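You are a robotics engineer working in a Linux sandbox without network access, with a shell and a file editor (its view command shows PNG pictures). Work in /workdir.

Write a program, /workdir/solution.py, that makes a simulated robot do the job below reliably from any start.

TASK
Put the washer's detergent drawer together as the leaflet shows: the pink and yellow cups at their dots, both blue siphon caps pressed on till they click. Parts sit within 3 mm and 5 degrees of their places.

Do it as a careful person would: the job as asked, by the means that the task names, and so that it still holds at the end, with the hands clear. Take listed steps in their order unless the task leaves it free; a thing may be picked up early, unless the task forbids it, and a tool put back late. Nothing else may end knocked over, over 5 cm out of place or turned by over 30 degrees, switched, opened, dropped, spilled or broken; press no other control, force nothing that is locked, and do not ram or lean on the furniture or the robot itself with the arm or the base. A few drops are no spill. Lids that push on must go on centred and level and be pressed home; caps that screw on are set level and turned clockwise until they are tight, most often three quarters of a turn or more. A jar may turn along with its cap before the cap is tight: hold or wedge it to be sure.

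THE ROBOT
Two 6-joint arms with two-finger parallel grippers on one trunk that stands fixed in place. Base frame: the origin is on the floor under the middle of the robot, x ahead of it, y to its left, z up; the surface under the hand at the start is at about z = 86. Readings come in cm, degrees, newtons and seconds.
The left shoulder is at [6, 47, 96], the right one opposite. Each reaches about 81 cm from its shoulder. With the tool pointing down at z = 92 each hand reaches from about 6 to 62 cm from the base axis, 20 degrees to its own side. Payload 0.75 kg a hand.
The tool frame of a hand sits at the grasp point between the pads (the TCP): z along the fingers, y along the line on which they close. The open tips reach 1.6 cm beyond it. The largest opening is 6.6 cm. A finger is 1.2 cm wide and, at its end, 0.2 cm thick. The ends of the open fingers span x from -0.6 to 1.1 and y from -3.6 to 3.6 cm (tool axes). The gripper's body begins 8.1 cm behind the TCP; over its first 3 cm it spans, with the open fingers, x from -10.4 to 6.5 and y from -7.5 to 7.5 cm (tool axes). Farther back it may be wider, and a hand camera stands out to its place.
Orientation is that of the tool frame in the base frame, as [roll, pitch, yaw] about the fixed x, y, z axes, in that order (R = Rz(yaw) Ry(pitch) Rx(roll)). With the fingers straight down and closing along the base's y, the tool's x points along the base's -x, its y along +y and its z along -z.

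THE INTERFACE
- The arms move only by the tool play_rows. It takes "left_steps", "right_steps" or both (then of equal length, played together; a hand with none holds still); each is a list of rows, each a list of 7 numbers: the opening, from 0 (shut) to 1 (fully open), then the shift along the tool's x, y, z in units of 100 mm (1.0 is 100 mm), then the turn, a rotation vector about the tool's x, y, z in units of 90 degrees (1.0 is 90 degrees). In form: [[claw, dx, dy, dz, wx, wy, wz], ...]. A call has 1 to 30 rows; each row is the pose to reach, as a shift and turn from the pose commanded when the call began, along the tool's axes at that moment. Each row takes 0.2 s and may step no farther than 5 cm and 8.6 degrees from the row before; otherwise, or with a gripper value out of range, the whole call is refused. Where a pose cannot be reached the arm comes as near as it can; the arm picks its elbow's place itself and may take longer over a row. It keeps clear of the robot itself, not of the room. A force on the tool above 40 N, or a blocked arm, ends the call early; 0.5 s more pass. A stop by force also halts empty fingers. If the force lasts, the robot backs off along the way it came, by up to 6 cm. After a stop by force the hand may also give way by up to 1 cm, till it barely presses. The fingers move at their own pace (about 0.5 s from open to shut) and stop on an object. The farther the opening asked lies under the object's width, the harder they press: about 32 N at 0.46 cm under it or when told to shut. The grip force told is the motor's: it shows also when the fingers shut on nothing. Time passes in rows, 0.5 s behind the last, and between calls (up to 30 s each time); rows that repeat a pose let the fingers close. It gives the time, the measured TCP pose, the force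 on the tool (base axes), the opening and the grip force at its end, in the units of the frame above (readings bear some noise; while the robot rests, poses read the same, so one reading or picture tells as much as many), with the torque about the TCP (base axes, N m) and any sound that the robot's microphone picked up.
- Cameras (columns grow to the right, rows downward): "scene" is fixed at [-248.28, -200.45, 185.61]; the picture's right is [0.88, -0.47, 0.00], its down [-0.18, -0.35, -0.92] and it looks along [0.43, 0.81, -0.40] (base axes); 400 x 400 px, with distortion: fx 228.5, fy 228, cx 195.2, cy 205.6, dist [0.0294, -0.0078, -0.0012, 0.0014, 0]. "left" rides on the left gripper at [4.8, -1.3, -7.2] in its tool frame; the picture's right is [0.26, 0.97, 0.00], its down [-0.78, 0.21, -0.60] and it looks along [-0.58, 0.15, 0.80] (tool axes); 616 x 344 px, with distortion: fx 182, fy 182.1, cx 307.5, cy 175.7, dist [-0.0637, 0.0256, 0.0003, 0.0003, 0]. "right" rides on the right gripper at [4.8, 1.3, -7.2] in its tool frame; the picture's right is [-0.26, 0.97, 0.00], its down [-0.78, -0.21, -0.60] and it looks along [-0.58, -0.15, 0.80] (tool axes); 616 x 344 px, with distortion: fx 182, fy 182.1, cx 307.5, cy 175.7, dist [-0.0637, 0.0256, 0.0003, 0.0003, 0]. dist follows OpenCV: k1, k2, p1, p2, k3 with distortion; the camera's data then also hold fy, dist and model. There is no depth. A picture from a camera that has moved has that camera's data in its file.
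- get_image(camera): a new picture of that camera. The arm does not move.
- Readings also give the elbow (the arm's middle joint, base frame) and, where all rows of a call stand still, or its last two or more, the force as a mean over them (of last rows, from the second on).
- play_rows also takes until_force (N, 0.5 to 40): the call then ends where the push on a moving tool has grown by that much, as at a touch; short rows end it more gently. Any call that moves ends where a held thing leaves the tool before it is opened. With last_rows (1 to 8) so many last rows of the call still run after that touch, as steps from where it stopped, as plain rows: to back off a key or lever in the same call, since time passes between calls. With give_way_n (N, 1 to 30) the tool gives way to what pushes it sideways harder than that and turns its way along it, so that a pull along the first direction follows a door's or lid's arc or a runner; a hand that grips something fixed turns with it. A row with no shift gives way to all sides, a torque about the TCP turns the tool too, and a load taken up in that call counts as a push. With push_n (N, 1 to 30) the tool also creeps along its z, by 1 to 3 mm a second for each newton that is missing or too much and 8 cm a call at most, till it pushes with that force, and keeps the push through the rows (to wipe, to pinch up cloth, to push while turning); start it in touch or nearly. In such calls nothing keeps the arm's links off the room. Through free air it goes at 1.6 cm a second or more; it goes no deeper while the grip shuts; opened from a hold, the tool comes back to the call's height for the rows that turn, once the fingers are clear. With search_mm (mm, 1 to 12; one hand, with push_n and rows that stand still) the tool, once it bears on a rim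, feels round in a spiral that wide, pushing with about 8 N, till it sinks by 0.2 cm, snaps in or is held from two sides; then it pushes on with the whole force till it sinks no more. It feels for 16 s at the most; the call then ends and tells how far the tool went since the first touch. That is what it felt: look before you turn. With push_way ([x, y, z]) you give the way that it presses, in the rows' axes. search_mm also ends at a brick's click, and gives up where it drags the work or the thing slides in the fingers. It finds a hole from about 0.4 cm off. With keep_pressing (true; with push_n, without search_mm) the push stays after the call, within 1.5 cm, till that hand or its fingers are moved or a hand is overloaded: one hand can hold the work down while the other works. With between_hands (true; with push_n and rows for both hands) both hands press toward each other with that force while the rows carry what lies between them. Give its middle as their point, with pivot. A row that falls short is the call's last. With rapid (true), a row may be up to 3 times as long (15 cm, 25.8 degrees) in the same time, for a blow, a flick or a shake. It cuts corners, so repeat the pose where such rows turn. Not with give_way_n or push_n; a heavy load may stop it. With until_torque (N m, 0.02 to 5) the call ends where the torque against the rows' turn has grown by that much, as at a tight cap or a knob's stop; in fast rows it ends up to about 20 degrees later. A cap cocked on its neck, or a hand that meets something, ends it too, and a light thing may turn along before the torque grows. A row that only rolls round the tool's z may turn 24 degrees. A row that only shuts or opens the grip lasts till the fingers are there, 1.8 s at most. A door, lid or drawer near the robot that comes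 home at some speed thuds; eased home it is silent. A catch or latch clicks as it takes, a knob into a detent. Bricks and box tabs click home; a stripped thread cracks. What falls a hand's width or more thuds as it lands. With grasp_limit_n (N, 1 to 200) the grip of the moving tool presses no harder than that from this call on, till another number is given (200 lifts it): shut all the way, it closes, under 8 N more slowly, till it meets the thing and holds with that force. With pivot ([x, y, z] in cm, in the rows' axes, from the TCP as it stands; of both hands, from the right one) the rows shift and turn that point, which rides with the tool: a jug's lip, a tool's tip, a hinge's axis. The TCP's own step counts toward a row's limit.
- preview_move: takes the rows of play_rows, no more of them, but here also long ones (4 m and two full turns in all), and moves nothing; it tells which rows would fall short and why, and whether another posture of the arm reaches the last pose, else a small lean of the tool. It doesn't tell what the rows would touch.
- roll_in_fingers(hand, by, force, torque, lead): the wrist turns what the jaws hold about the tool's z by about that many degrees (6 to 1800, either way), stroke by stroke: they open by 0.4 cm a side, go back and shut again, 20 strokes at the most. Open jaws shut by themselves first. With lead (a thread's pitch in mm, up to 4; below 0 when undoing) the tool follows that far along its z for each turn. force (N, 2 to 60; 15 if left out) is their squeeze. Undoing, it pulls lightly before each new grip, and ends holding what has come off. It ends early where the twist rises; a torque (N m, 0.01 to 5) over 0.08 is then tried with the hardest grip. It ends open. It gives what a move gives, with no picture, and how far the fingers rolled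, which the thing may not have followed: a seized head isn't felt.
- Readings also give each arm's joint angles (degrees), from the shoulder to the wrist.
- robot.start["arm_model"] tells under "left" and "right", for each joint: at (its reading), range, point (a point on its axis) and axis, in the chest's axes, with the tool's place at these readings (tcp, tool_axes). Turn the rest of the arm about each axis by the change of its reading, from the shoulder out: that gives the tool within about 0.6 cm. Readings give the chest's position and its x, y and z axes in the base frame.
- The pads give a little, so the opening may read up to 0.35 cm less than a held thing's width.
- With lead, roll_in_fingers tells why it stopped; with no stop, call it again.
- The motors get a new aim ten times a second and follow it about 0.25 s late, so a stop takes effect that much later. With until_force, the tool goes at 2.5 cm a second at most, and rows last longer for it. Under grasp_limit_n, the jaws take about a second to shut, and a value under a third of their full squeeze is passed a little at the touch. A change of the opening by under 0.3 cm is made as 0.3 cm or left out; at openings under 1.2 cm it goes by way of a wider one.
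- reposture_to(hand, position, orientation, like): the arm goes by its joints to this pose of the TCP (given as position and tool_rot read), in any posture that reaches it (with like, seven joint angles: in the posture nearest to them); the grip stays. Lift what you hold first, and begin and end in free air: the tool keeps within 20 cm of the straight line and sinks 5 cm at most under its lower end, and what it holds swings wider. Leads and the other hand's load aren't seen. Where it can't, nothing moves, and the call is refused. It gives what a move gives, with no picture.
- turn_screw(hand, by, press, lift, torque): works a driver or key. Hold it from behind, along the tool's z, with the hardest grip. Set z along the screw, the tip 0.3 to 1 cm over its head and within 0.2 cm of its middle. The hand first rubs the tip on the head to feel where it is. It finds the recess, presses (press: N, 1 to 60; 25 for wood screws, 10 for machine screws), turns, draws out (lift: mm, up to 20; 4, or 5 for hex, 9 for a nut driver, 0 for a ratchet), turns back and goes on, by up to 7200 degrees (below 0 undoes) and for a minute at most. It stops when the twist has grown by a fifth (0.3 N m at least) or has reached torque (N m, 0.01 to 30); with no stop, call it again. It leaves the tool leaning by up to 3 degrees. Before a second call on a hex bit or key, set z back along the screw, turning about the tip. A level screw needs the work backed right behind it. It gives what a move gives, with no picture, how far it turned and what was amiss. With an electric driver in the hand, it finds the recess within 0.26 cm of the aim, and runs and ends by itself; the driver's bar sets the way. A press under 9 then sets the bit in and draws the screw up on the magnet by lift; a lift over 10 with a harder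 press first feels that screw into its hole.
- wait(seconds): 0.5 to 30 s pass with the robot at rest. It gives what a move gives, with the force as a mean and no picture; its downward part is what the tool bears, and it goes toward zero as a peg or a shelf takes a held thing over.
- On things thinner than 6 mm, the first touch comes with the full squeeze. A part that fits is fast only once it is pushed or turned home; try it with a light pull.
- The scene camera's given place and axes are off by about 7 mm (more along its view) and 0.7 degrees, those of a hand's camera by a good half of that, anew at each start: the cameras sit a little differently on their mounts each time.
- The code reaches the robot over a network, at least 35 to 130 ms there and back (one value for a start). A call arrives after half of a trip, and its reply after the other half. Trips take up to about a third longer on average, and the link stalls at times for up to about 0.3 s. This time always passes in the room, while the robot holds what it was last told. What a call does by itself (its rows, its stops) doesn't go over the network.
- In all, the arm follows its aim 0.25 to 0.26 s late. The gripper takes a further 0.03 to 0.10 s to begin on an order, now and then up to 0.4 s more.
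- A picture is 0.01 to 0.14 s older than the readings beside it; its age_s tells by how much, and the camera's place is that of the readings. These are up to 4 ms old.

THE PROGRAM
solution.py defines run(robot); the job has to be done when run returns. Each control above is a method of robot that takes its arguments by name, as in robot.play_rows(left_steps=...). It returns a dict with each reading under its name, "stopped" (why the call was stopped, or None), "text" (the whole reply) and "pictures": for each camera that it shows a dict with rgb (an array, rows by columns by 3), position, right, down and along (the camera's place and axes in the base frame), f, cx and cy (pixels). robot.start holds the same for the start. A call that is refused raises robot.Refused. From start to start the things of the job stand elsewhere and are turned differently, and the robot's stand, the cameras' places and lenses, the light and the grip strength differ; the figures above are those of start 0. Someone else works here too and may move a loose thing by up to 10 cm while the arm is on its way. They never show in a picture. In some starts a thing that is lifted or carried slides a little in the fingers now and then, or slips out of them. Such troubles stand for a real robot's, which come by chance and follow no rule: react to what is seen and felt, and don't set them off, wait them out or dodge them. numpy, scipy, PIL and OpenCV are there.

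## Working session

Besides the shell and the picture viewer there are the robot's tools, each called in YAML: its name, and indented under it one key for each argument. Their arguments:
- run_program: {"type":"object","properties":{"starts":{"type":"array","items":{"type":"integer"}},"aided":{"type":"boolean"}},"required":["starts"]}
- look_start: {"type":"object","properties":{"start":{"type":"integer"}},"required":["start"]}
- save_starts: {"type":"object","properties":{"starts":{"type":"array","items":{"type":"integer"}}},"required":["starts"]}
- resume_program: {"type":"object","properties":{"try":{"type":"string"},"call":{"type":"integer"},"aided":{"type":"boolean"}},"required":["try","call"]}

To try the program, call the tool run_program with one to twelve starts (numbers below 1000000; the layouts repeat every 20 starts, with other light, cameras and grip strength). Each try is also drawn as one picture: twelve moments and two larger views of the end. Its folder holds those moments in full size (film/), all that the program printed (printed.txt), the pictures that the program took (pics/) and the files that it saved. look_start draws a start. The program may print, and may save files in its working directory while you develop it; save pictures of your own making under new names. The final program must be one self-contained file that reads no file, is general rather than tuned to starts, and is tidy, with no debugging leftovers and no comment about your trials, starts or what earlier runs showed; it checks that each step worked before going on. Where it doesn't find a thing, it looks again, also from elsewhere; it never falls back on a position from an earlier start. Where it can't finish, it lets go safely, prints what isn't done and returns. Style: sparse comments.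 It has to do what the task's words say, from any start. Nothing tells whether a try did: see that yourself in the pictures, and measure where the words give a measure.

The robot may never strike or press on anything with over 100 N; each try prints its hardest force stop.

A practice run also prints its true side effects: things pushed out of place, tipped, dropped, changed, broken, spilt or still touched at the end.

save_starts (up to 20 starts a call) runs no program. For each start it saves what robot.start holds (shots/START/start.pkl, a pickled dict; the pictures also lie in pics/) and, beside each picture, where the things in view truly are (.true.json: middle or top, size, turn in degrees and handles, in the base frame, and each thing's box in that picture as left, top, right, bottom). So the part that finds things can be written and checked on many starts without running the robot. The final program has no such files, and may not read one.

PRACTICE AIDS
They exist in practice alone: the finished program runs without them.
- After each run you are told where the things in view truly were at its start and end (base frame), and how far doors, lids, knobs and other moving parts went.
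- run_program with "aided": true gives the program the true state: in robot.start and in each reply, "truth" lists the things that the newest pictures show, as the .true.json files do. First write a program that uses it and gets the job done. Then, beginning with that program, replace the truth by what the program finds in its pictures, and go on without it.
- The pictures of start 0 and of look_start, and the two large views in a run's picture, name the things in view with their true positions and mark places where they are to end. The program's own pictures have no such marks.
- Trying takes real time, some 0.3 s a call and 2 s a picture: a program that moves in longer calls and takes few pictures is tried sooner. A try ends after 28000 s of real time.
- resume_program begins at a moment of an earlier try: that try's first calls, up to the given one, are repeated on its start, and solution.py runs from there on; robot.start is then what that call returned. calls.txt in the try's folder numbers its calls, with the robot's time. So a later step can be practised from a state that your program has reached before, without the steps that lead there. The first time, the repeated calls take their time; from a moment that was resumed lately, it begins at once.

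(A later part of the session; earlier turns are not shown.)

```bash
cd /workdir && ls . src dev runs && wc -l src/*.py
```

```text
.:
__pycache__
dev
pics
runs
shots
solution.py
src
start0

dev:
ana.py
base.py
build.sh
bundle.py
d1.py
d2.py
d3.py
d4.py
d5.py
d6.py
e1.py
e2.py
e3.py
e4.py
fing.pkl
fing.py
fing2.py
geo.py
harness.py
lay.py
lib.py
m0.png
m1.png
m1.py
m2.png
m2.py
m3.png
m3.py
m4.png
m4.py
m5.py
m6.py
meas.py
mont.py
p1.py
p2.py
p3.py
p4.py
s1.py
sh.pkl
sh2.pkl
t1.py
t2.py
t3.py
t4.py
t5.py
t6.py
t7.py
t8.py
t9.py
v.png
v2.png
v3.png
x1.py
x2.py

runs:
002_start1
003_start0
004_start0
005_start0
006_start11
007_start0
008_start1
008_start16
008_start9
009_start15
010_start0
010_start1
010_start15
010_start16
010_start19
010_start2
010_start4
010_start7
011_start2
011_start7
012_start19
012_start5

src:
a_math.py
b_kin.py
c_shape.py
d_view.py
e_hand.py
f_parts.py
g_belief.py
h_arm.py
i_plan.py
j_find.py
k_world.py
l_crew.py
m_plan.py
n_job.py
   75 src/a_math.py
   53 src/b_kin.py
   81 src/c_shape.py
  152 src/d_view.py
   28 src/e_hand.py
   75 src/f_parts.py
   85 src/g_belief.py
  164 src/h_arm.py
  174 src/i_plan.py
  105 src/j_find.py
   86 src/k_world.py
   85 src/l_crew.py
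  103 src/m_plan.py
   61 src/n_job.py
 1327 total
```

```bash
cd /workdir && cat src/a_math.py src/b_kin.py src/e_hand.py src/h_arm.py
```

```text
from collections import namedtuple
from functools import lru_cache
from itertools import islice

import numpy as np
import cv2
from scipy.linalg import block_diag
from scipy.spatial.transform import Rotation

X, Y, Z = np.eye(3)


def unit(v):
    v = np.asarray(v, float)
    return v / (np.linalg.norm(v, axis=-1, keepdims=True) + 1e-12)


def rot(axis, degrees):
    return cv2.Rodrigues(np.asarray(axis, float) * np.radians(degrees))[0]


def pose(R=np.eye(3), t=(0, 0, 0)):
    T = np.eye(4)
    T[:3, :3], T[:3, 3] = R, t
    return T


def shift(t):
    return pose(t=t)


def inv(T):
    return pose(T[:3, :3].T, -T[:3, :3].T @ T[:3, 3])


def apply(T, P):
    return np.asarray(P, float) @ T[:3, :3].T + T[:3, 3]


def exp6(d):
    """Pose from a shift (cm) and a rotation vector (degrees)."""
    return pose(rot(d[3:], 1.0), d[:3])


def log6(T):
    return np.r_[T[:3, 3], Rotation.from_matrix(T[:3, :3]).as_rotvec(degrees=True)]


def angle(a, b):
    return np.degrees(np.arccos(np.clip(unit(a) @ unit(b), -1, 1)))


def heading(T):
    return np.degrees(np.arctan2(T[1, 0], T[0, 0]))


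def between(A, B, f):
    d = log6(inv(A) @ B)
    return A @ exp6(d * f)


def spread(*sigmas):
    return np.diag(np.square(sigmas))


def spin(degrees):
    return pose(rot(Z, degrees))


def tipped(T):
    return angle(T[:3, 2], Z)


def first(items):
    return items[0]


class Chain:
    """Closed-form kinematics of one arm; six joint angles in degrees."""
    USED = [0, 1, 3, 4, 5, 6]

    def __init__(self, model, chest):
        points, at = np.array(model['point']), model['at']
        self.shoulder = points[1] + np.round(chest)
        self.sign = np.sign(model['axis'][0][2])
        self.limits = np.array(model['range'])[self.USED]
        upper = points[3] - points[1]
        self.upper = np.linalg.norm(upper)
        self.fore = np.linalg.norm(points[5] - points[3])
        self.hand = np.linalg.norm(model['tcp'] - points[5])
        out = rot(Z, self.sign * at[0])[:, 0]
        self.crook = np.degrees(np.arctan2(upper @ out, upper[2])) - at[1]

    def joints(self, q):
        """Elbow, wrist and tool pose."""
        base = rot(Z, self.sign * q[0])
        elbow = self.shoulder + self.upper * base @ rot(Y, q[1] + self.crook)[:, 2]
        R = base @ rot(Y, q[1] + q[2])
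        wrist = elbow + self.fore * R[:, 2]
        R = R @ rot(Z, self.sign * q[3]) @ rot(Y, q[4]) @ rot(Z, self.sign * q[5])
        return elbow, wrist, pose(R, wrist + self.hand * R[:, 2])

    def fk(self, q):
        return self.joints(q)[2]

    def solve(self, T):
        """Joint angles for an array of poses; NaN where they are out of reach."""
        x, y, z = np.moveaxis(T[..., :3, 3] - self.hand * T[..., :3, 2] - self.shoulder, -1, 0)
        c = (x * x + y * y + z * z - self.upper ** 2 - self.fore ** 2) / (2 * self.upper * self.fore)
        bend = np.arccos(np.where(np.abs(c) > 1, np.nan, c))
        yaw, lean = np.arctan2(y, x), np.arctan2(np.hypot(x, y), z) - np.arctan2(self.fore * np.sin(bend), self.upper + self.fore * c)
        cy, sy, cp, sp = [f(v)[..., None] for v in (yaw, lean + bend) for f in (np.cos, np.sin)]
        ahead, aside = cy * T[..., 0, :3] + sy * T[..., 1, :3], cy * T[..., 1, :3] - sy * T[..., 0, :3]
        down, along = cp * ahead - sp * T[..., 2, :3], sp * ahead + cp * T[..., 2, :3]
        q = [yaw, lean, bend, np.arctan2(aside[..., 2], down[..., 2]), np.arccos(np.clip(along[..., 2], -1, 1)),
             np.arctan2(along[..., 1], -along[..., 0])]
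        return np.degrees(np.stack(q, -1)) * [self.sign, 1, 1, self.sign, 1, self.sign] + [0, -self.crook, self.crook, 0, 0, 0]

    def ik(self, T):
        q = self.solve(T)
        return None if np.isnan(q).any() else q

    def strain(self, q):
        """How awkward postures are; infinite where the arm cannot work in them."""
        bend, twist, pitch, roll = q[..., 2] - self.crook, np.abs(q[..., 3]), q[..., 4], np.abs(q[..., 5])
        fits = ((q > self.limits[:, 0] + 4) & (q < self.limits[:, 1] - 4)).all(-1) & (bend > 20) & (bend < 150) & (pitch > 12) & (twist < 100)
        excess = np.maximum([(55 - bend) / 20, twist / 70, (roll - 110) / 40, (35 - pitch) / 15], 0)
        return np.where(fits, np.square(excess).sum(0), np.inf)


PAD = np.array([0.35, 0, 0.95])
RELEASE, NARROW = 0.6, 0.9


class Fingers:
    """The two fingers at an opening, in the tool frame: their outline, and hulls round what they hide."""
    colour = 'dark'

    def __init__(self, width):
        P, along, out, self.hulls = [], [], [], []
        for side in (-1, 1):
            def at(*points):
                return (np.array(points) + [0, width / 2, 0]) * [1, side, 1]
            near, heel, tip, far, root = at([0.84, 0.26, 1.6], [1.81, 2.14, -3], [0.84, 0, 1.6], [-0.07, 0.01, 1.6], [-2.03, 0.53, -4])
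            for a, b, n, t0, t1, way in ((near, heel, 30, 0.04, 0.6, [1, side, 0.5]), (tip, far, 8, 0.2, 0.8, [0, -side, 1]),
                                         (far, root, 30, 0.04, 0.75, [-1, -side, 0])):
                P.append(a + np.linspace(t0, t1, n)[:, None] * (b - a))
                along.append(np.tile(unit(b - a), (n, 1)))
                out.append(np.tile(way, (n, 1)))
            self.hulls.append(np.vstack([near, tip, far, at([-2.9, 0.7, -6.5], [2.1, 2.7, -4.4], [2.1, 0.4, -4.2], [-2.9, 2.7, -6.5])]))
            self.hulls.append(at(*[[x, y, z] for y in (0.45, 2.8) for x, z in ((2.2, -4.1), (2.8, -4.7), (2.9, -5.5), (1.5, -7.5), (-3, -7))]))
        self.edges = np.vstack(P), np.vstack(along), np.vstack(out)

    def outline(self, eye):
        n = len(self.edges[0])
        return *self.edges, np.full(n, OUTLINE), np.arange(n)


class Arm:
    """One arm: where it truly is, and moves that allow for the sag and friction of its joints."""
    PLAY = np.array([0.12, 0.2, 0.25, 0.5, 0.3, 0.3])

    def __init__(self, robot, side, belief):
        start = robot.start
        self.robot, self.side, self.belief = robot, side, belief
        self.chain = Chain(start['arm_model'][side], start['chest position'])
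        self.offsets = belief.slot(spread(*[1.6] * 6))
        self.play = belief.slot(spread(*self.PLAY))
        self.mount = belief.slot(spread(0.3, 0.3, 0.5, 0.3, 0.3, 0.3))
        self.read(start)
        self.lens = inv(self.reading) @ self.camera_of(start['pictures'][side])
        self.opening, self.lag, self.travelled = min(self.width, 6.6), np.zeros((2, 6)), 0
        self.command, self.grip = None, 0
        self.calibrate(View(start['pictures'][side]))

    def calibrate(self, view):
        """Find how the camera sits on its mount from the outline of the fingers."""
        def model():
            return inv(self.eye())
        found = fit(view, Fingers(self.width), *self.belief.expect(model, self.mount))
        if found and found[3] > 0.3:
            self.belief.absorb(model, self.mount, *found[:3])

    @staticmethod
    def camera_of(picture):
        u, _, v = np.linalg.svd(np.array([picture['right'], picture['down'], picture['along']]).T)
        return pose(u @ v, picture['position'])

    def read(self, reply):
        self.reply, self.width = reply, reply[self.side + '_width']
        turn = Rotation.from_euler('xyz', reply[self.side + '_tool_rot'], degrees=True)
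        self.reading = pose(turn.as_matrix(), reply[self.side + '_position'])
        self.q = np.array(reply[self.side + '_joint angles'])[Chain.USED]
        self.refine()

    def refine(self):
        exact = self.chain.ik(self.reading)
        if exact is not None and np.abs(exact - self.q).max() < 8:
            self.q = exact

    def bias(self):
        return self.belief.x[self.offsets] + self.belief.x[self.play]

    def angles(self):
        return self.q + self.bias()

    def pose(self):
        return self.chain.fk(self.angles())

    def slots(self):
        return np.r_[self.offsets, self.play]

    def eye(self):
        return self.lens @ exp6(self.belief.x[self.mount])

    def camera(self):
        return self.pose() @ self.eye()

    def softness(self, q):
        """Sag and friction of each joint in degrees."""
        elbow, wrist, _ = self.chain.joints(q)
        inner, outer = [np.hypot(*(p - self.chain.shoulder)[:2]) for p in (elbow, wrist)]
        return np.array([0, 0.0235 * outer, 0.02 * (outer - inner), 0, 0, 0]), np.array([0.25, 0.0135 * outer, 0.35, 0.16, 0.18, 0.25])

    def anchor(self):
        """Give the arm an absolute order, so that its commanded pose is known again."""
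        for rise in (0.3, 1.5, 4):
            T = shift(rise * Z) @ self.reading
            q = self.chain.ik(T)
            try:
                if q is not None:
                    self.read(self.robot.reposture_to(
                        hand=self.side, position=T[:3, 3].tolist(), like=self.reply[self.side + '_joint angles'],
                        orientation=Rotation.from_matrix(T[:3, :3]).as_euler('xyz', degrees=True).tolist()))
                    self.command = q
                    return
            except self.robot.Refused:
                pass
        self.command = self.q - self.softness(self.q)[0]

    def send(self, commands, **options):
        origin = inv(self.chain.fk(self.command))
        rows = [[self.opening / 6.6, *(log6(origin @ self.chain.fk(q)) / [10, 10, 10, 90, 90, 90]).tolist()] for q in commands]
        before = self.q
        self.read(self.robot.play_rows(**{self.side + '_steps': rows}, **options))
        self.travelled += np.abs(self.q - before).sum()
        self.command = commands[-1]
        if self.reply['stopped']:
            self.command = None
        return not self.reply['stopped']

    def follow(self, path, stride=3.2, hold=0, free=True):
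        """Go through the true joint angles in path, by at most stride (cm) a row."""
        if self.command is None:
            self.anchor()
        here, commands = self.q, []
        sag, friction = self.softness(here)
        way = np.clip((self.command - here + sag + self.lag.mean(0)) / np.maximum(friction - (self.lag[1] - self.lag[0]) / 2, 0.05), -1, 1)
        for goal in np.array(path) - self.bias():
            probes = [self.chain.fk(here + (goal - here) * f) for f in np.linspace(0, 1, 7)]
            steps = np.array([log6(inv(a) @ b) for a, b in zip(probes, probes[1:])])
            rows = 6 * max(np.linalg.norm(steps[:, :3], axis=1).max() / stride, np.linalg.norm(steps[:, 3:], axis=1).max() / min(5.5, 4 * stride))
            rows = max(1, int(np.ceil(rows)))
            for k in range(1, rows + 1):
                q = here + (goal - here) * k / rows
                sag, friction = self.softness(q)
                way = np.clip(way + (goal - here) / rows / 0.06, -1, 1)
                commands.append(q - sag + friction * way - (self.lag[0] * (1 - way) + self.lag[1] * (1 + way)) / 2)
            here, last = goal, goal - here
        commands += commands[-1:] * hold
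        for k in range(0, len(commands), 24):
            if not self.send(commands[k:k + 24]):
                return False
        miss = self.q - here
        if free:
            side = (way > 0).astype(int), np.arange(6)
            self.lag[side] += 0.3 * np.clip(miss, -0.5, 0.5) * (np.abs(way) == 1) * (np.abs(last) > 0.1)
        if np.abs(miss).max() > 4:
            self.command = None
        return True

    def line(self, *poses, stride=1.0, hold=0, free=True):
        """Move the tool in straight lines through true poses."""
        path, here = [], self.pose()
        for T in poses:
            d = log6(inv(here) @ T)
            n = max(1, int(np.ceil(max(np.linalg.norm(d[:3]) / stride, np.linalg.norm(d[3:]) / 4) * 1.1)))
            path += [self.chain.ik(between(here, T, k / n)) for k in range(1, n + 1)]
            here = T
        if any(q is None for q in path):
            raise Trouble('a pose is out of reach')
        return self.follow(path, stride, hold, free)

    def fingers(self, opening, **options):
        if self.command is None:
            self.anchor()
        self.opening = min(opening, 6.6)
        return self.send([self.command] * 2, **options)

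    def empty(self):
        return self.width < self.grip - 0.6

    def picture(self):
        picture = self.robot.get_image(camera=self.side)['pictures'][self.side]
        self.reading = self.camera_of(picture) @ inv(self.lens)
        self.refine()
        keep = np.exp(-0.01 - self.travelled / 60)
        self.belief.fade(self.play, keep, (1 - keep ** 2) * spread(*self.PLAY))
        self.travelled = 0
        view = View(picture)
        view.cover([apply(inv(self.eye()), hull) for hull in Fingers(self.width).hulls])
        return view


class Trouble(Exception):
    """A step went wrong; the hand may still hold its part."""


class Lost(Trouble):
    """A part is not where it was thought to be."""
```

```bash
cd /workdir && cat src/c_shape.py src/d_view.py src/f_parts.py src/g_belief.py
```

```text
def hidden(P, eye, boxes):
    """Which points have one of the boxes between them and the eye."""
    d = (eye - P + 1e-9)[:, None]
    a, b = (boxes[:, 0::2] + 0.01 - P[:, None]) / d, (boxes[:, 1::2] - 0.01 - P[:, None]) / d
    near, far = np.minimum(a, b).max(2), np.maximum(a, b).min(2)
    return ((far > np.maximum(near, 0)) & (near < 1)).any(1)


def gap_to(P, boxes):
    """Signed distance from each point to the nearest box."""
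    d = np.maximum(boxes[:, 0::2] - P[:, None], P[:, None] - boxes[:, 1::2])
    return (np.linalg.norm(np.maximum(d, 0), axis=2) + np.minimum(d.max(2), 0)).min(1)


def slab(x, y, z0, z1):
    return [-x / 2, x / 2, -y / 2, y / 2, z0, z1]


def tray(x0, x1, y, height, wall, floor):
    return [[x0, x1, -y, wall - y, 0, height], [x0, x1, y - wall, y, 0, height], [x0, x0 + wall, -y, y, 0, height],
            [x1 - wall, x1, -y, y, 0, height], [x0, x1, -y, y, 0, floor]]


class Shape:
    """Boxes, upright cylinders (x, y, radius, z0, z1) and circles (x, y, z, radius), with samples of their edges."""

    def __init__(self, colour, boxes=(), posts=(), holes=(), dots=(), bevel=0.05, corner=0, step=0.3):
        self.colour = colour
        cores = [[x - 0.7 * r, x + 0.7 * r, y - 0.7 * r, y + 0.7 * r, a, b] for x, y, r, a, b in posts]
        self.boxes = np.array([*boxes, *cores], float)
        self.low, self.high = self.boxes[:, 0::2].min(0), self.boxes[:, 1::2].max(0)
        rows = []

        def add(P, along, n1, n2, radius, kind):
            rows.append(np.hstack([np.broadcast_to(v, P.shape) for v in (P, along, n1, n2)] + [np.tile([radius, kind], (len(P), 1))]))

        def circle(x, y, z, r, sign, up, radius, kind):
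            t = np.linspace(0, 2 * np.pi, max(16, int(6.3 * r / step)), endpoint=False)[:, None]
            out = np.cos(t) * X + np.sin(t) * Y
            add([x, y, z] + r * out, np.cross(Z, out), sign * out, up * Z, radius, kind)

        axes = np.eye(3)
        for box, radius in zip(np.reshape(boxes, (-1, 3, 2)), np.broadcast_to(bevel, len(boxes))):
            for a, i, j in ((0, 1, 2), (1, 2, 0), (2, 0, 1)):
                run = np.arange(box[a, 0] + radius + 0.12, box[a, 1] - radius - 0.08, step)[:, None]
                for si, sj in ((0, 0), (0, 1), (1, 0), (1, 1)):
                    P = run * axes[a] + box[i, si] * axes[i] + box[j, sj] * axes[j]
                    n1, n2 = axes[i] * (2 * si - 1), axes[j] * (2 * sj - 1)
                    free = np.all([gap_to(P + 0.03 * d, self.boxes) > 0 for d in (n1 - n2, n2 - n1, n1 + n2)], 0)
                    add(P[free], axes[a], n1, n2, max(radius, corner * (a == 2)), 0)
        for x, y, r, z0, z1 in posts:
            circle(x, y, z1, r, 1, 1, 0.05, 0)
            circle(x, y, z0, r, 1, -1, 0.05, 0)
            for side in (1, -1):
                add([x, y, 0] + np.arange(z0 + 0.15, z1 - 0.1, step)[:, None] * Z, side * Z, 0, 0, r, 1)
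        for x, y, z, r, up in holes:
            circle(x, y, z, r, -1, up, 0, 2)
        for x, y, z, r in dots:
            circle(x, y, z, r, -1, 1, 0, 3)
        self.edges = np.vstack(rows)

    def outline(self, eye):
        """Edge points seen from the eye, their directions, the way out of the face, and what sort of edge each is."""
        E = self.edges
        P, along, n1, n2, radius, kind = E[:, :3], E[:, 3:6], E[:, 6:9], E[:, 9:12], E[:, 12:13], E[:, 13]
        look = eye - P
        f1, f2 = (look * n1).sum(1) > 0, (look * n2).sum(1) > 0
        side = unit(np.cross(along, look))
        side *= np.where((side * (n1 + n2)).sum(1) < 0, -1, 1)[:, None]
        crease = f1 & f2 & (kind < 3)
        Q = P + radius * (np.where(crease[:, None], 0.707 * (n1 + n2), side) - n1 - n2)
        seen = np.where(kind >= 2, f2, f1 | f2 | (kind == 1)) & ~hidden(np.where(kind[:, None] == 1, Q, P), eye, self.boxes)
        top = np.maximum(n1[:, 2], n2[:, 2]) > 0.5
        out = np.where((crease | (kind == 3))[:, None], np.where(n1[:, 2:] > 0.5, n2 - n1, n1 - n2 * (kind < 3)[:, None]), side)
        sort = np.where(kind == 3, DOT, np.where(crease, np.where(top, RIM, CREASE), OUTLINE))
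        return Q[seen], along[seen], out[seen], sort[seen], np.flatnonzero(seen)


OUTLINE, RIM, CREASE, DOT = range(4)


def ramp(x, low, high):
    return np.clip((x - low) / (high - low), 0, 1)


class View:
    """One picture of a hand camera."""

    def __init__(self, picture):
        self.rgb = picture['rgb']
        self.size = np.array(self.rgb.shape[1::-1])
        self.focal = np.array([picture['f'], picture['fy']])
        self.centre = np.array([picture['cx'], picture['cy']])
        self.dist = picture['dist']
        self.smooth = cv2.GaussianBlur(self.rgb.astype(np.float32), (0, 0), 0.6)
        self.free = np.ones(self.rgb.shape[:2], np.float32)
        r, g, b = np.log(cv2.GaussianBlur(self.smooth, (0, 0), 0.6) + 4).transpose(2, 0, 1)
        red, warm = r - g, (r + g) / 2 - b
        self.tone = {'pink': ramp(red - 0.5 * warm, 0.08, 0.2) * ramp(b - g, -0.16, -0.06),
                     'yellow': ramp(warm - 2 * red, 0.15, 0.35) * ramp(red, -0.12, -0.02),
                     'green': ramp(-red, 0.12, 0.25) * ramp(warm, -0.05, 0.08),
                     'blue': ramp(-warm, 0.12, 0.3)}
        plain = 1 - np.max(list(self.tone.values()), 0)
        tint, upper = warm + 0.4 * red, slice(0, self.size[1] * 2 // 5)
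        wood = np.clip(np.percentile(tint[upper], 65), 0.14, 0.42)
        self.tone['dark'] = ramp(g - np.percentile(g[upper], 70), -0.35, -0.8)
        self.tone['pale'] = plain * ramp(tint, 0.85 * wood, 0.45 * wood)
        self.tone['brown'] = plain * ramp(tint, wood + 0.05, wood + 0.2)

    def project(self, P):
        x, y = (P[..., k] / np.maximum(P[..., 2], 0.3) for k in (0, 1))
        k1, k2, p1, p2 = self.dist[:4]
        r = np.minimum(x * x + y * y, 6)
        g = 1 + r * (k1 + k2 * r)
        uv = np.stack([x * g + 2 * p1 * x * y + p2 * (r + 2 * x * x), y * g + p1 * (r + 2 * y * y) + 2 * p2 * x * y], -1)
        return uv * self.focal + self.centre

    def cover(self, hulls):
        """Mask what the given convex point sets, in the camera's frame, hide."""
        for P in hulls:
            P = (P[:, None, None] + (P[None, :, None] - P[:, None, None]) * np.linspace(0, 0.5, 6)[:, None]).reshape(-1, 3)
            cv2.fillConvexPoly(self.free, cv2.convexHull(self.project(P[P[:, 2] > 0.5]).round().astype(np.int32)), 0)
        self.free = cv2.erode(self.free, np.ones((5, 5), np.uint8))

    @staticmethod
    def pick(image, uv):
        uv = uv.astype(np.float32)
        return cv2.remap(image, uv[..., 0], uv[..., 1], cv2.INTER_LINEAR, borderMode=cv2.BORDER_CONSTANT)

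    def open_at(self, uv):
        return (self.pick(self.free, uv) > 0.99) & (np.abs(uv - self.size / 2) < self.size / 2 - 4).all(-1)

    def edges_across(self, uv, normal, sort, colour, reach):
        """Strength of the edges along each normal, every half pixel, and their exact offsets."""
        s = np.arange(-reach - 1, reach + 1.1, 0.5)
        line = uv[:, None] + s[:, None] * normal[:, None]
        aside = normal[:, None, ::-1] * [1.2, -1.2]
        values = sum(self.pick(self.smooth, line + k * aside) for k in (-1, 0, 1)) / 3
        step = (values[:, 2:] - values[:, :-2]) / (values[:, 1:-1].mean(2, keepdims=True) + 25)
        light = step.mean(2)
        hue = np.linalg.norm(step - light[..., None], axis=2)
        darker = (sort == RIM) & (colour in ('pale', 'pink', 'yellow', 'green'))
        light = np.where(darker[:, None] & (light > 0), 0.4 * light, light)
        light = np.where((colour == 'dark') & (light < 0), 0, light)
        size = np.hypot(np.where(sort[:, None] == DOT, 0, light), 2 * hue * (colour != 'dark'))
        a, b, c = size[:, :-2], size[:, 1:-1], size[:, 2:]
        line = line[:, 2:-2]
        inner = self.pick(self.tone[colour], line - 1.5 * normal[:, None])
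        outer = self.pick(self.tone[colour], line + 1.5 * normal[:, None])
        match = np.where(sort[:, None] == OUTLINE, inner * (1 - 0.35 * outer), inner)
        floor = 0.45 if colour in ('pale', 'brown') else 0.1
        strength = (b >= a) * (b > c) * b * b / (b * b + 0.03 ** 2) * (floor + (1 - floor) * match) * self.open_at(line)
        return strength, s[2:-2] + 0.25 * (a - c) / np.minimum(a - 2 * b + c, -1e-6) * (strength > 0)


class Sighting:
    """The edges of a shape in a view, round an assumed pose."""

    def __init__(self, view, shape, T, screens=()):
        P, along, out, sort, index = shape.outline(inv(T)[:3, 3])
        C = apply(T, P)
        uv = view.project(C)
        tangent = view.project(apply(T, P + 0.02 * along)) - uv
        keep = view.open_at(uv[None])[0] & (C[:, 2] > 2) & (np.linalg.norm(tangent, axis=1) > 0.03)
        for S, boxes in screens:
            keep[keep] &= ~hidden(apply(inv(S), C[keep]), inv(S)[:3, 3], boxes)
        P, C, out, self.uv, self.sort, self.index = P[keep], C[keep], out[keep], uv[keep], sort[keep], index[keep]
        normal = unit(tangent[keep][:, ::-1] * [1, -1])
        self.normal = normal * np.where(((view.project(apply(T, P + 0.02 * out)) - self.uv) * normal).sum(1) < 0, -1, 1)[:, None]
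        slope = np.stack([((view.project(C + 0.01 * T[:3, k]) - self.uv) * self.normal).sum(1) / 0.01 for k in range(3)], 1)
        self.J = np.hstack([slope, np.radians(np.cross(P, slope))])
        self.weight = np.minimum(np.linalg.norm(tangent[keep], axis=1) / 0.02 / 8, 1) * np.where(self.sort == CREASE, 0.4, 1)
        self.view, self.colour, self.count = view, shape.colour, len(P)

    def scan(self, reach):
        self.reach = reach
        self.strength, self.offset = self.view.edges_across(self.uv, self.normal, self.sort, self.colour, reach)

    def search(self, mean, cov, rng):
        """The change of pose that lays most of the outline on edges, by sampling from coarse to fine."""
        share, prior = self.weight / self.weight.sum(), np.linalg.inv(cov)
        bend, rows = self.J.T @ (share[:, None] * self.J), np.arange(self.count)
        trust = min(80, 0.8 * self.weight.sum())
        trials = np.vstack([mean, np.zeros(6), rng.multivariate_normal(mean, 1.5 * cov, 800)])
        for blur in [b for b in (5, 3.5, 2.4) if b < self.reach / 3] + [1.7, 1.2, 0.9, 0.7]:
            bell = np.exp(-0.5 * (np.arange(-int(5 * blur), int(5 * blur) + 1) / (2 * blur)) ** 2)
            padded = np.pad(self.strength, ((0, 0), (len(bell) // 2,) * 2))
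            field = np.max([v * padded[:, k:k + self.strength.shape[1]] for k, v in enumerate(bell)], 0)
            field[:, [0, -1]] = 0
            at = np.clip(2 * (trials @ self.J.T + self.reach) + 0.5, 0, field.shape[1] - 1).astype(int)
            score = trust * field[rows, at] @ share - 0.5 * (((trials - mean) @ prior) * (trials - mean)).sum(1)
            best = trials[np.argsort(-score)[:50]]
            spread = np.linalg.inv(prior + 12 * bend / blur ** 2)
            trials = np.vstack([best, np.repeat(best, 10, 0) + rng.multivariate_normal(np.zeros(6), (spread + spread.T) / 2, 500)])
        return best[0]

    def settle(self, mean, cov):
        """Robust least squares on the nearest edges: the change, the picture's information on it, the share of edges met."""
        prior, d = np.linalg.inv(cov), np.zeros(6)
        for width in (1.2, 1.0, 0.8, 0.7, 0.7):
            miss = self.offset - (self.J @ d)[:, None]
            pull = self.strength * np.exp(-0.5 * (miss / width) ** 2)
            nearest = np.arange(self.count), pull.argmax(1)
            w = self.weight * pull[nearest]
            H = self.J.T @ (w[:, None] * self.J)
            g = self.J.T @ (w * self.offset[nearest])
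            d = np.linalg.solve(H + prior, g + prior @ mean)
        self.met = pull[nearest]
        return d, H, g, w.sum() / self.weight.sum()


def fit(view, shape, T0, cov, screens=(), rng=np.random.default_rng(0)):
    """Fit a shape near T0. Gives the pose, the picture's information and pull there, and how well the edges agree."""
    T, cov = T0, (cov + cov.T) / 2 + 1e-8 * np.eye(6)
    seen = Sighting(view, shape, T, screens)
    if seen.count < 12:
        return None
    reach = int(np.clip(2.8 * np.sqrt(np.percentile(((seen.J @ cov) * seen.J).sum(1), 85)), 5, 45))
    for stage in ([reach, 8] if reach > 12 else [reach]) + [0, 0]:
        mean = log6(inv(T) @ T0)
        seen.scan(stage or 3)
        if stage:
            d = seen.search(mean, cov, rng)
        else:
            d, H, g, quality = seen.settle(mean, cov)
            found = T, H, g, quality, seen
        T = T @ exp6(d)
        seen = Sighting(view, shape, T, screens)
        if seen.count < 12:
            return None
    return found


BENCH = 86.0
FLOOR, RIM_HEIGHT = 0.33, 5.2
DOTS, CHANNEL = (-6.15, 0.85), 2.85


class Kind:
    """A sort of part: shape, turns that leave it the same, poses at rest, and grips (point, turn, width)."""

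    def __init__(self, shape, turns=(0, 180), grips=(), tilts=range(-20, 46, 5), slack=1.8, force=18, lying=(), bulk=None,
                 twins=(), rolls=(0,)):
        self.shape, self.grips, self.tilts, self.rolls, self.slack, self.force = shape, grips, tilts, rolls, slack, force
        self.twins = twins
        self.turns = [spin(t) for t in turns]
        self.bulk = shape.boxes if bulk is None else np.array(bulk, float)
        low, high = self.bulk[:, 0::2].min(0), self.bulk[:, 1::2].max(0)
        self.middle, self.radius = (low + high) / 2, np.linalg.norm(high - low) / 2
        grid = np.stack(np.meshgrid(*[np.linspace(a, b, int((b - a) / 1.3) + 2) for a, b in zip(low, high)]), -1).reshape(-1, 3)
        self.skin = grid[((grid == low) | (grid == high)).any(1)]
        self.core = np.vstack([np.stack(np.meshgrid(*[a + (b - a) * (np.arange(n) + 0.5) / n for a, b in box for n in [int((b - a) / 0.6) + 1]]),
                                        -1).reshape(-1, 3) for box in shape.boxes.reshape(-1, 3, 2)])
        self.rests = [self.resting(R) for R in (np.eye(3), *lying)]
        self.drops = self.rests[:1]

    def resting(self, R):
        return pose(R, [*-(R @ self.middle)[:2], BENCH - (self.skin @ R.T)[:, 2].min()])

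    def settled(self, T):
        """The pose of rest nearest to T."""
        D, rest = min(((T @ turn @ inv(rest), rest) for rest in self.rests for turn in self.turns), key=lambda pair: tipped(pair[0]))
        R = spin(heading(D)) @ rest
        return shift((apply(T, self.middle) - apply(R, self.middle)) * [1, 1, 0]) @ R


def cup(colour):
    shape = Shape(colour, tray(-2.3, 2.3, 2.8, 3.4, 0.31, 0.3), [(0, 0, 0.37, 2.3, 2.65)], bevel=0.08, corner=0.3, step=0.2)
    return Kind(shape, grips=[([0, 0, 2.75], 90, 4.6), ([0, 0, 2.75], 0, 5.6)], tilts=range(-10, 31, 5), slack=2, force=14, twins=[spin(90)])


def plate(colour, width):
    shape = Shape(colour, [slab(0.4, width, 0, 4.5), slab(1.4, 2.8, 4.5, 5.9)], bevel=[0.03, 0.1], step=0.2)
    kind = Kind(shape, grips=[([0, 0, 5.4], 90, 1.4), ([0, 0, 5.5], 0, 2.8)])
    kind.rests[0], kind.drops = shift([0, 0, BENCH + 0.5]), []
    return kind


SHELL = Kind(Shape('pale', tray(-10.55, 11.45, 6, RIM_HEIGHT, 0.3, FLOOR) + [
    [-10.55, 11.45, -0.3, 0, 0, RIM_HEIGHT], [4.95, 5.25, 0, 6, 0, RIM_HEIGHT], [-11.45, -11.15, -4.5, 4.5, 0, 4.9],
    [-11.15, -10.55, -3.5, 3.5, 0, 5]], dots=[(x, CHANNEL, FLOOR + 0.02, 1.5) for x in DOTS], bevel=0.04), turns=[0],
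    grips=[(p, t + flip, 0.3) for flip in (0, 180) for p, t in (([-5.5, -5.85, 4.4], 0), ([2.5, -5.85, 4.4], 0), ([7, -5.85, 4.4], 0),
           ([7, 5.85, 4.4], 0), ([11.3, -3, 4.4], 90), ([-10.4, -4.8, 4.4], 90))], tilts=range(-10, 41, 10), slack=2.2, force=25,
    twins=[shift(0.9 * X) @ spin(180)])
CUPS = {colour: cup(colour) for colour in ('pink', 'yellow')}
CAP = Kind(Shape('blue', posts=[(0, 0, 0.95, 0, 3.7)], holes=[(0, 0, 0, 0.6, -1)], step=0.15), turns=range(0, 360, 15),
           grips=[([0, 0, 2.9], 0, 1.9)], tilts=[*range(-20, 31, 10), -60, -55, 55, 60, 65, 70, 90, -90], lying=[rot(Y, -90)], force=14,
           bulk=[slab(1.9, 1.9, 0, 3.7)])
CAP.drops = [CAP.resting(rot(Y, 15))]
COVER = Kind(Shape('pale', [slab(15.7, 6.2, 0.55, 0.75), slab(1.15, 3, 0.75, 2.4)], holes=[(x, 0, 0.75, 1.65, 1) for x in (-3.5, 3.5)],
                   bevel=0.03), grips=[([0, 0, 1.75], 90, 1.15), ([0, 0, 1.75], 0, 3)], force=22, rolls=(0, -10, 10, -20, 20, -30, 30),
             tilts=range(-20, 51, 5), bulk=[slab(15.7, 6.2, 0, 0.75), slab(1.15, 3, 0, 2.4)])
GATE, STRAINER = plate('green', 5.3), plate('pale', 5.6)
PANEL = Kind(Shape('pale', [[-1.17, 0.25, -7, 7, 0, 7], [0.25, 1.15, -5.28, 5.28, 5.2, 5.45], [0.25, 1.15, 3.55, 5.28, 0, 5.2],
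                            [0.25, 1.15, -5.28, -3.55, 0, 5.2], [-1.21, -1.17, -4, 4, 0.7, 2.8]], bevel=[0.22, 0.02, 0.02, 0.02, 0]),
             turns=[0], grips=[([-0.45, 0, 6.4], t, 1.4) for t in (90, 270)], force=28,
             twins=[shift(-0.9 * X) @ spin(180)])
BLOCK = Kind(Shape('brown', [slab(8, 6.6, 0, 1.7)]), twins=[spin(90)])
LEAFLET = Kind(Shape('pale', [[0, 0.2, -21, 21, 0, 30]], step=1), turns=[0],
               bulk=[[-0.4, 0.8, -21.3, 21.3, -0.5, 30.3], [0, 17, -21.3, 21.3, 0, 10.3], [0, 17, -10, 10, 10, 25]])
LEAFLET.rests = [pose(rot(Y, 30), [-14.6, 0, BENCH + 0.5])]
KINDS = {**CUPS, 'cap 1': CAP, 'cap 2': CAP, 'gate': GATE, 'block': BLOCK, 'strainer': STRAINER, 'leaflet': LEAFLET, 'shell': SHELL,
         'panel': PANEL, 'cover': COVER}
SEATS = {'pink': shift([DOTS[0], CHANNEL, FLOOR]), 'yellow': shift([DOTS[1], CHANNEL, FLOOR]),
         'cap 1': shift([DOTS[0], CHANNEL, 1.2]), 'cap 2': shift([DOTS[1], CHANNEL, 1.2]), 'cover': shift([-2.65, CHANNEL, 4.65]),
         'gate': shift([-1.55, -3, FLOOR]), 'strainer': shift([9.15, CHANNEL, FLOOR]), 'panel': shift([-11.75, 0, 0])}


class Belief:
    """One Kalman filter over the arms' errors and the poses of all things."""
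    NOISE = spread(0.02, 0.02, 0.02, 0.15, 0.15, 0.15)

    def __init__(self):
        self.x, self.P = np.zeros(0), np.zeros((0, 0))

    def slot(self, cov):
        self.x, self.P = np.r_[self.x, np.zeros(len(cov))], block_diag(self.P, cov)
        return np.arange(len(self.x) - len(cov), len(self.x))

    def fade(self, slot, keep, cov):
        self.x[slot] *= keep
        self.P[slot] *= keep
        self.P[:, slot] *= keep
        self.P[np.ix_(slot, slot)] += cov

    def slope(self, model, slots):
        T, J = model(), np.zeros((6, len(self.x)))
        for k in np.unique(slots):
            self.x[k] += 1e-3
            J[:, k] = log6(inv(T) @ model()) / 1e-3
            self.x[k] -= 1e-3
        return T, J

    def expect(self, model, slots):
        T, J = self.slope(model, slots)
        return T, J @ self.P @ J.T + self.NOISE

    def absorb(self, model, slots, T, H, pull):
        before = self.x.copy()
        for _ in range(2):
            now, J = self.slope(model, slots)
            gain = self.P @ J.T @ np.linalg.inv(np.eye(6) + H @ (J @ self.P @ J.T + self.NOISE))
            self.x = before + gain @ (pull - H @ (log6(inv(T) @ now) - J @ (self.x - before)))
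        self.P = self.P - gain @ H @ J @ self.P
        self.P = (self.P + self.P.T) / 2


class Thing:
    """A part whose pose is held relative to its carrier: the bench (None), a hand or another thing."""

    def __init__(self, name, kind, belief):
        self.name, self.kind, self.belief = name, kind, belief
        self.slot = belief.slot(np.eye(6))
        self.base = self.carrier = None
        self.score = 0

    def local(self):
        return self.base @ exp6(self.belief.x[self.slot])

    def pose(self):
        return self.carrier.pose() @ self.local() if self.carrier else self.local()

    def middle(self):
        return apply(self.pose(), self.kind.middle)

    def slots(self):
        return np.r_[self.slot, self.carrier.slots()] if self.carrier else self.slot

    def put(self, local, carrier, *sigmas):
        self.base, self.carrier = local, carrier
        self.doubt(*sigmas, keep=0)

    def rest(self, T, far, turned, firm=True):
        self.put(self.kind.settled(T), None, far, far, *((0.03, 0.15, 0.15) if firm else (0.6, 2, 2)), turned)

    def scatter(self, *sigmas):
        """Covariance of the pose from deviations along the carrier's axes, turning about the pads or its own middle."""
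        R, t = self.base[:3, :3], self.base[:3, 3]
        lever = t - PAD if isinstance(self.carrier, Arm) else -R @ self.kind.middle
        A = block_diag(R.T, R.T)
        A[:3, 3:] = R.T @ np.radians(np.cross(np.eye(3), lever).T)
        return A @ spread(*sigmas) @ A.T

    def jolt(self):
        """How far the thing may have moved unnoticed."""
        if isinstance(self.carrier, Arm):
            return 0.3, 0.03, 0.3, 1, 7, 1
        return (0.15, 0.15, 0.3, 3, 3, 2) if self.carrier else (0.6, 0.6, 0, 0, 0, 4)

    def doubt(self, *sigmas, keep=1):
        self.belief.fade(self.slot, keep, self.scatter(*sigmas))
```

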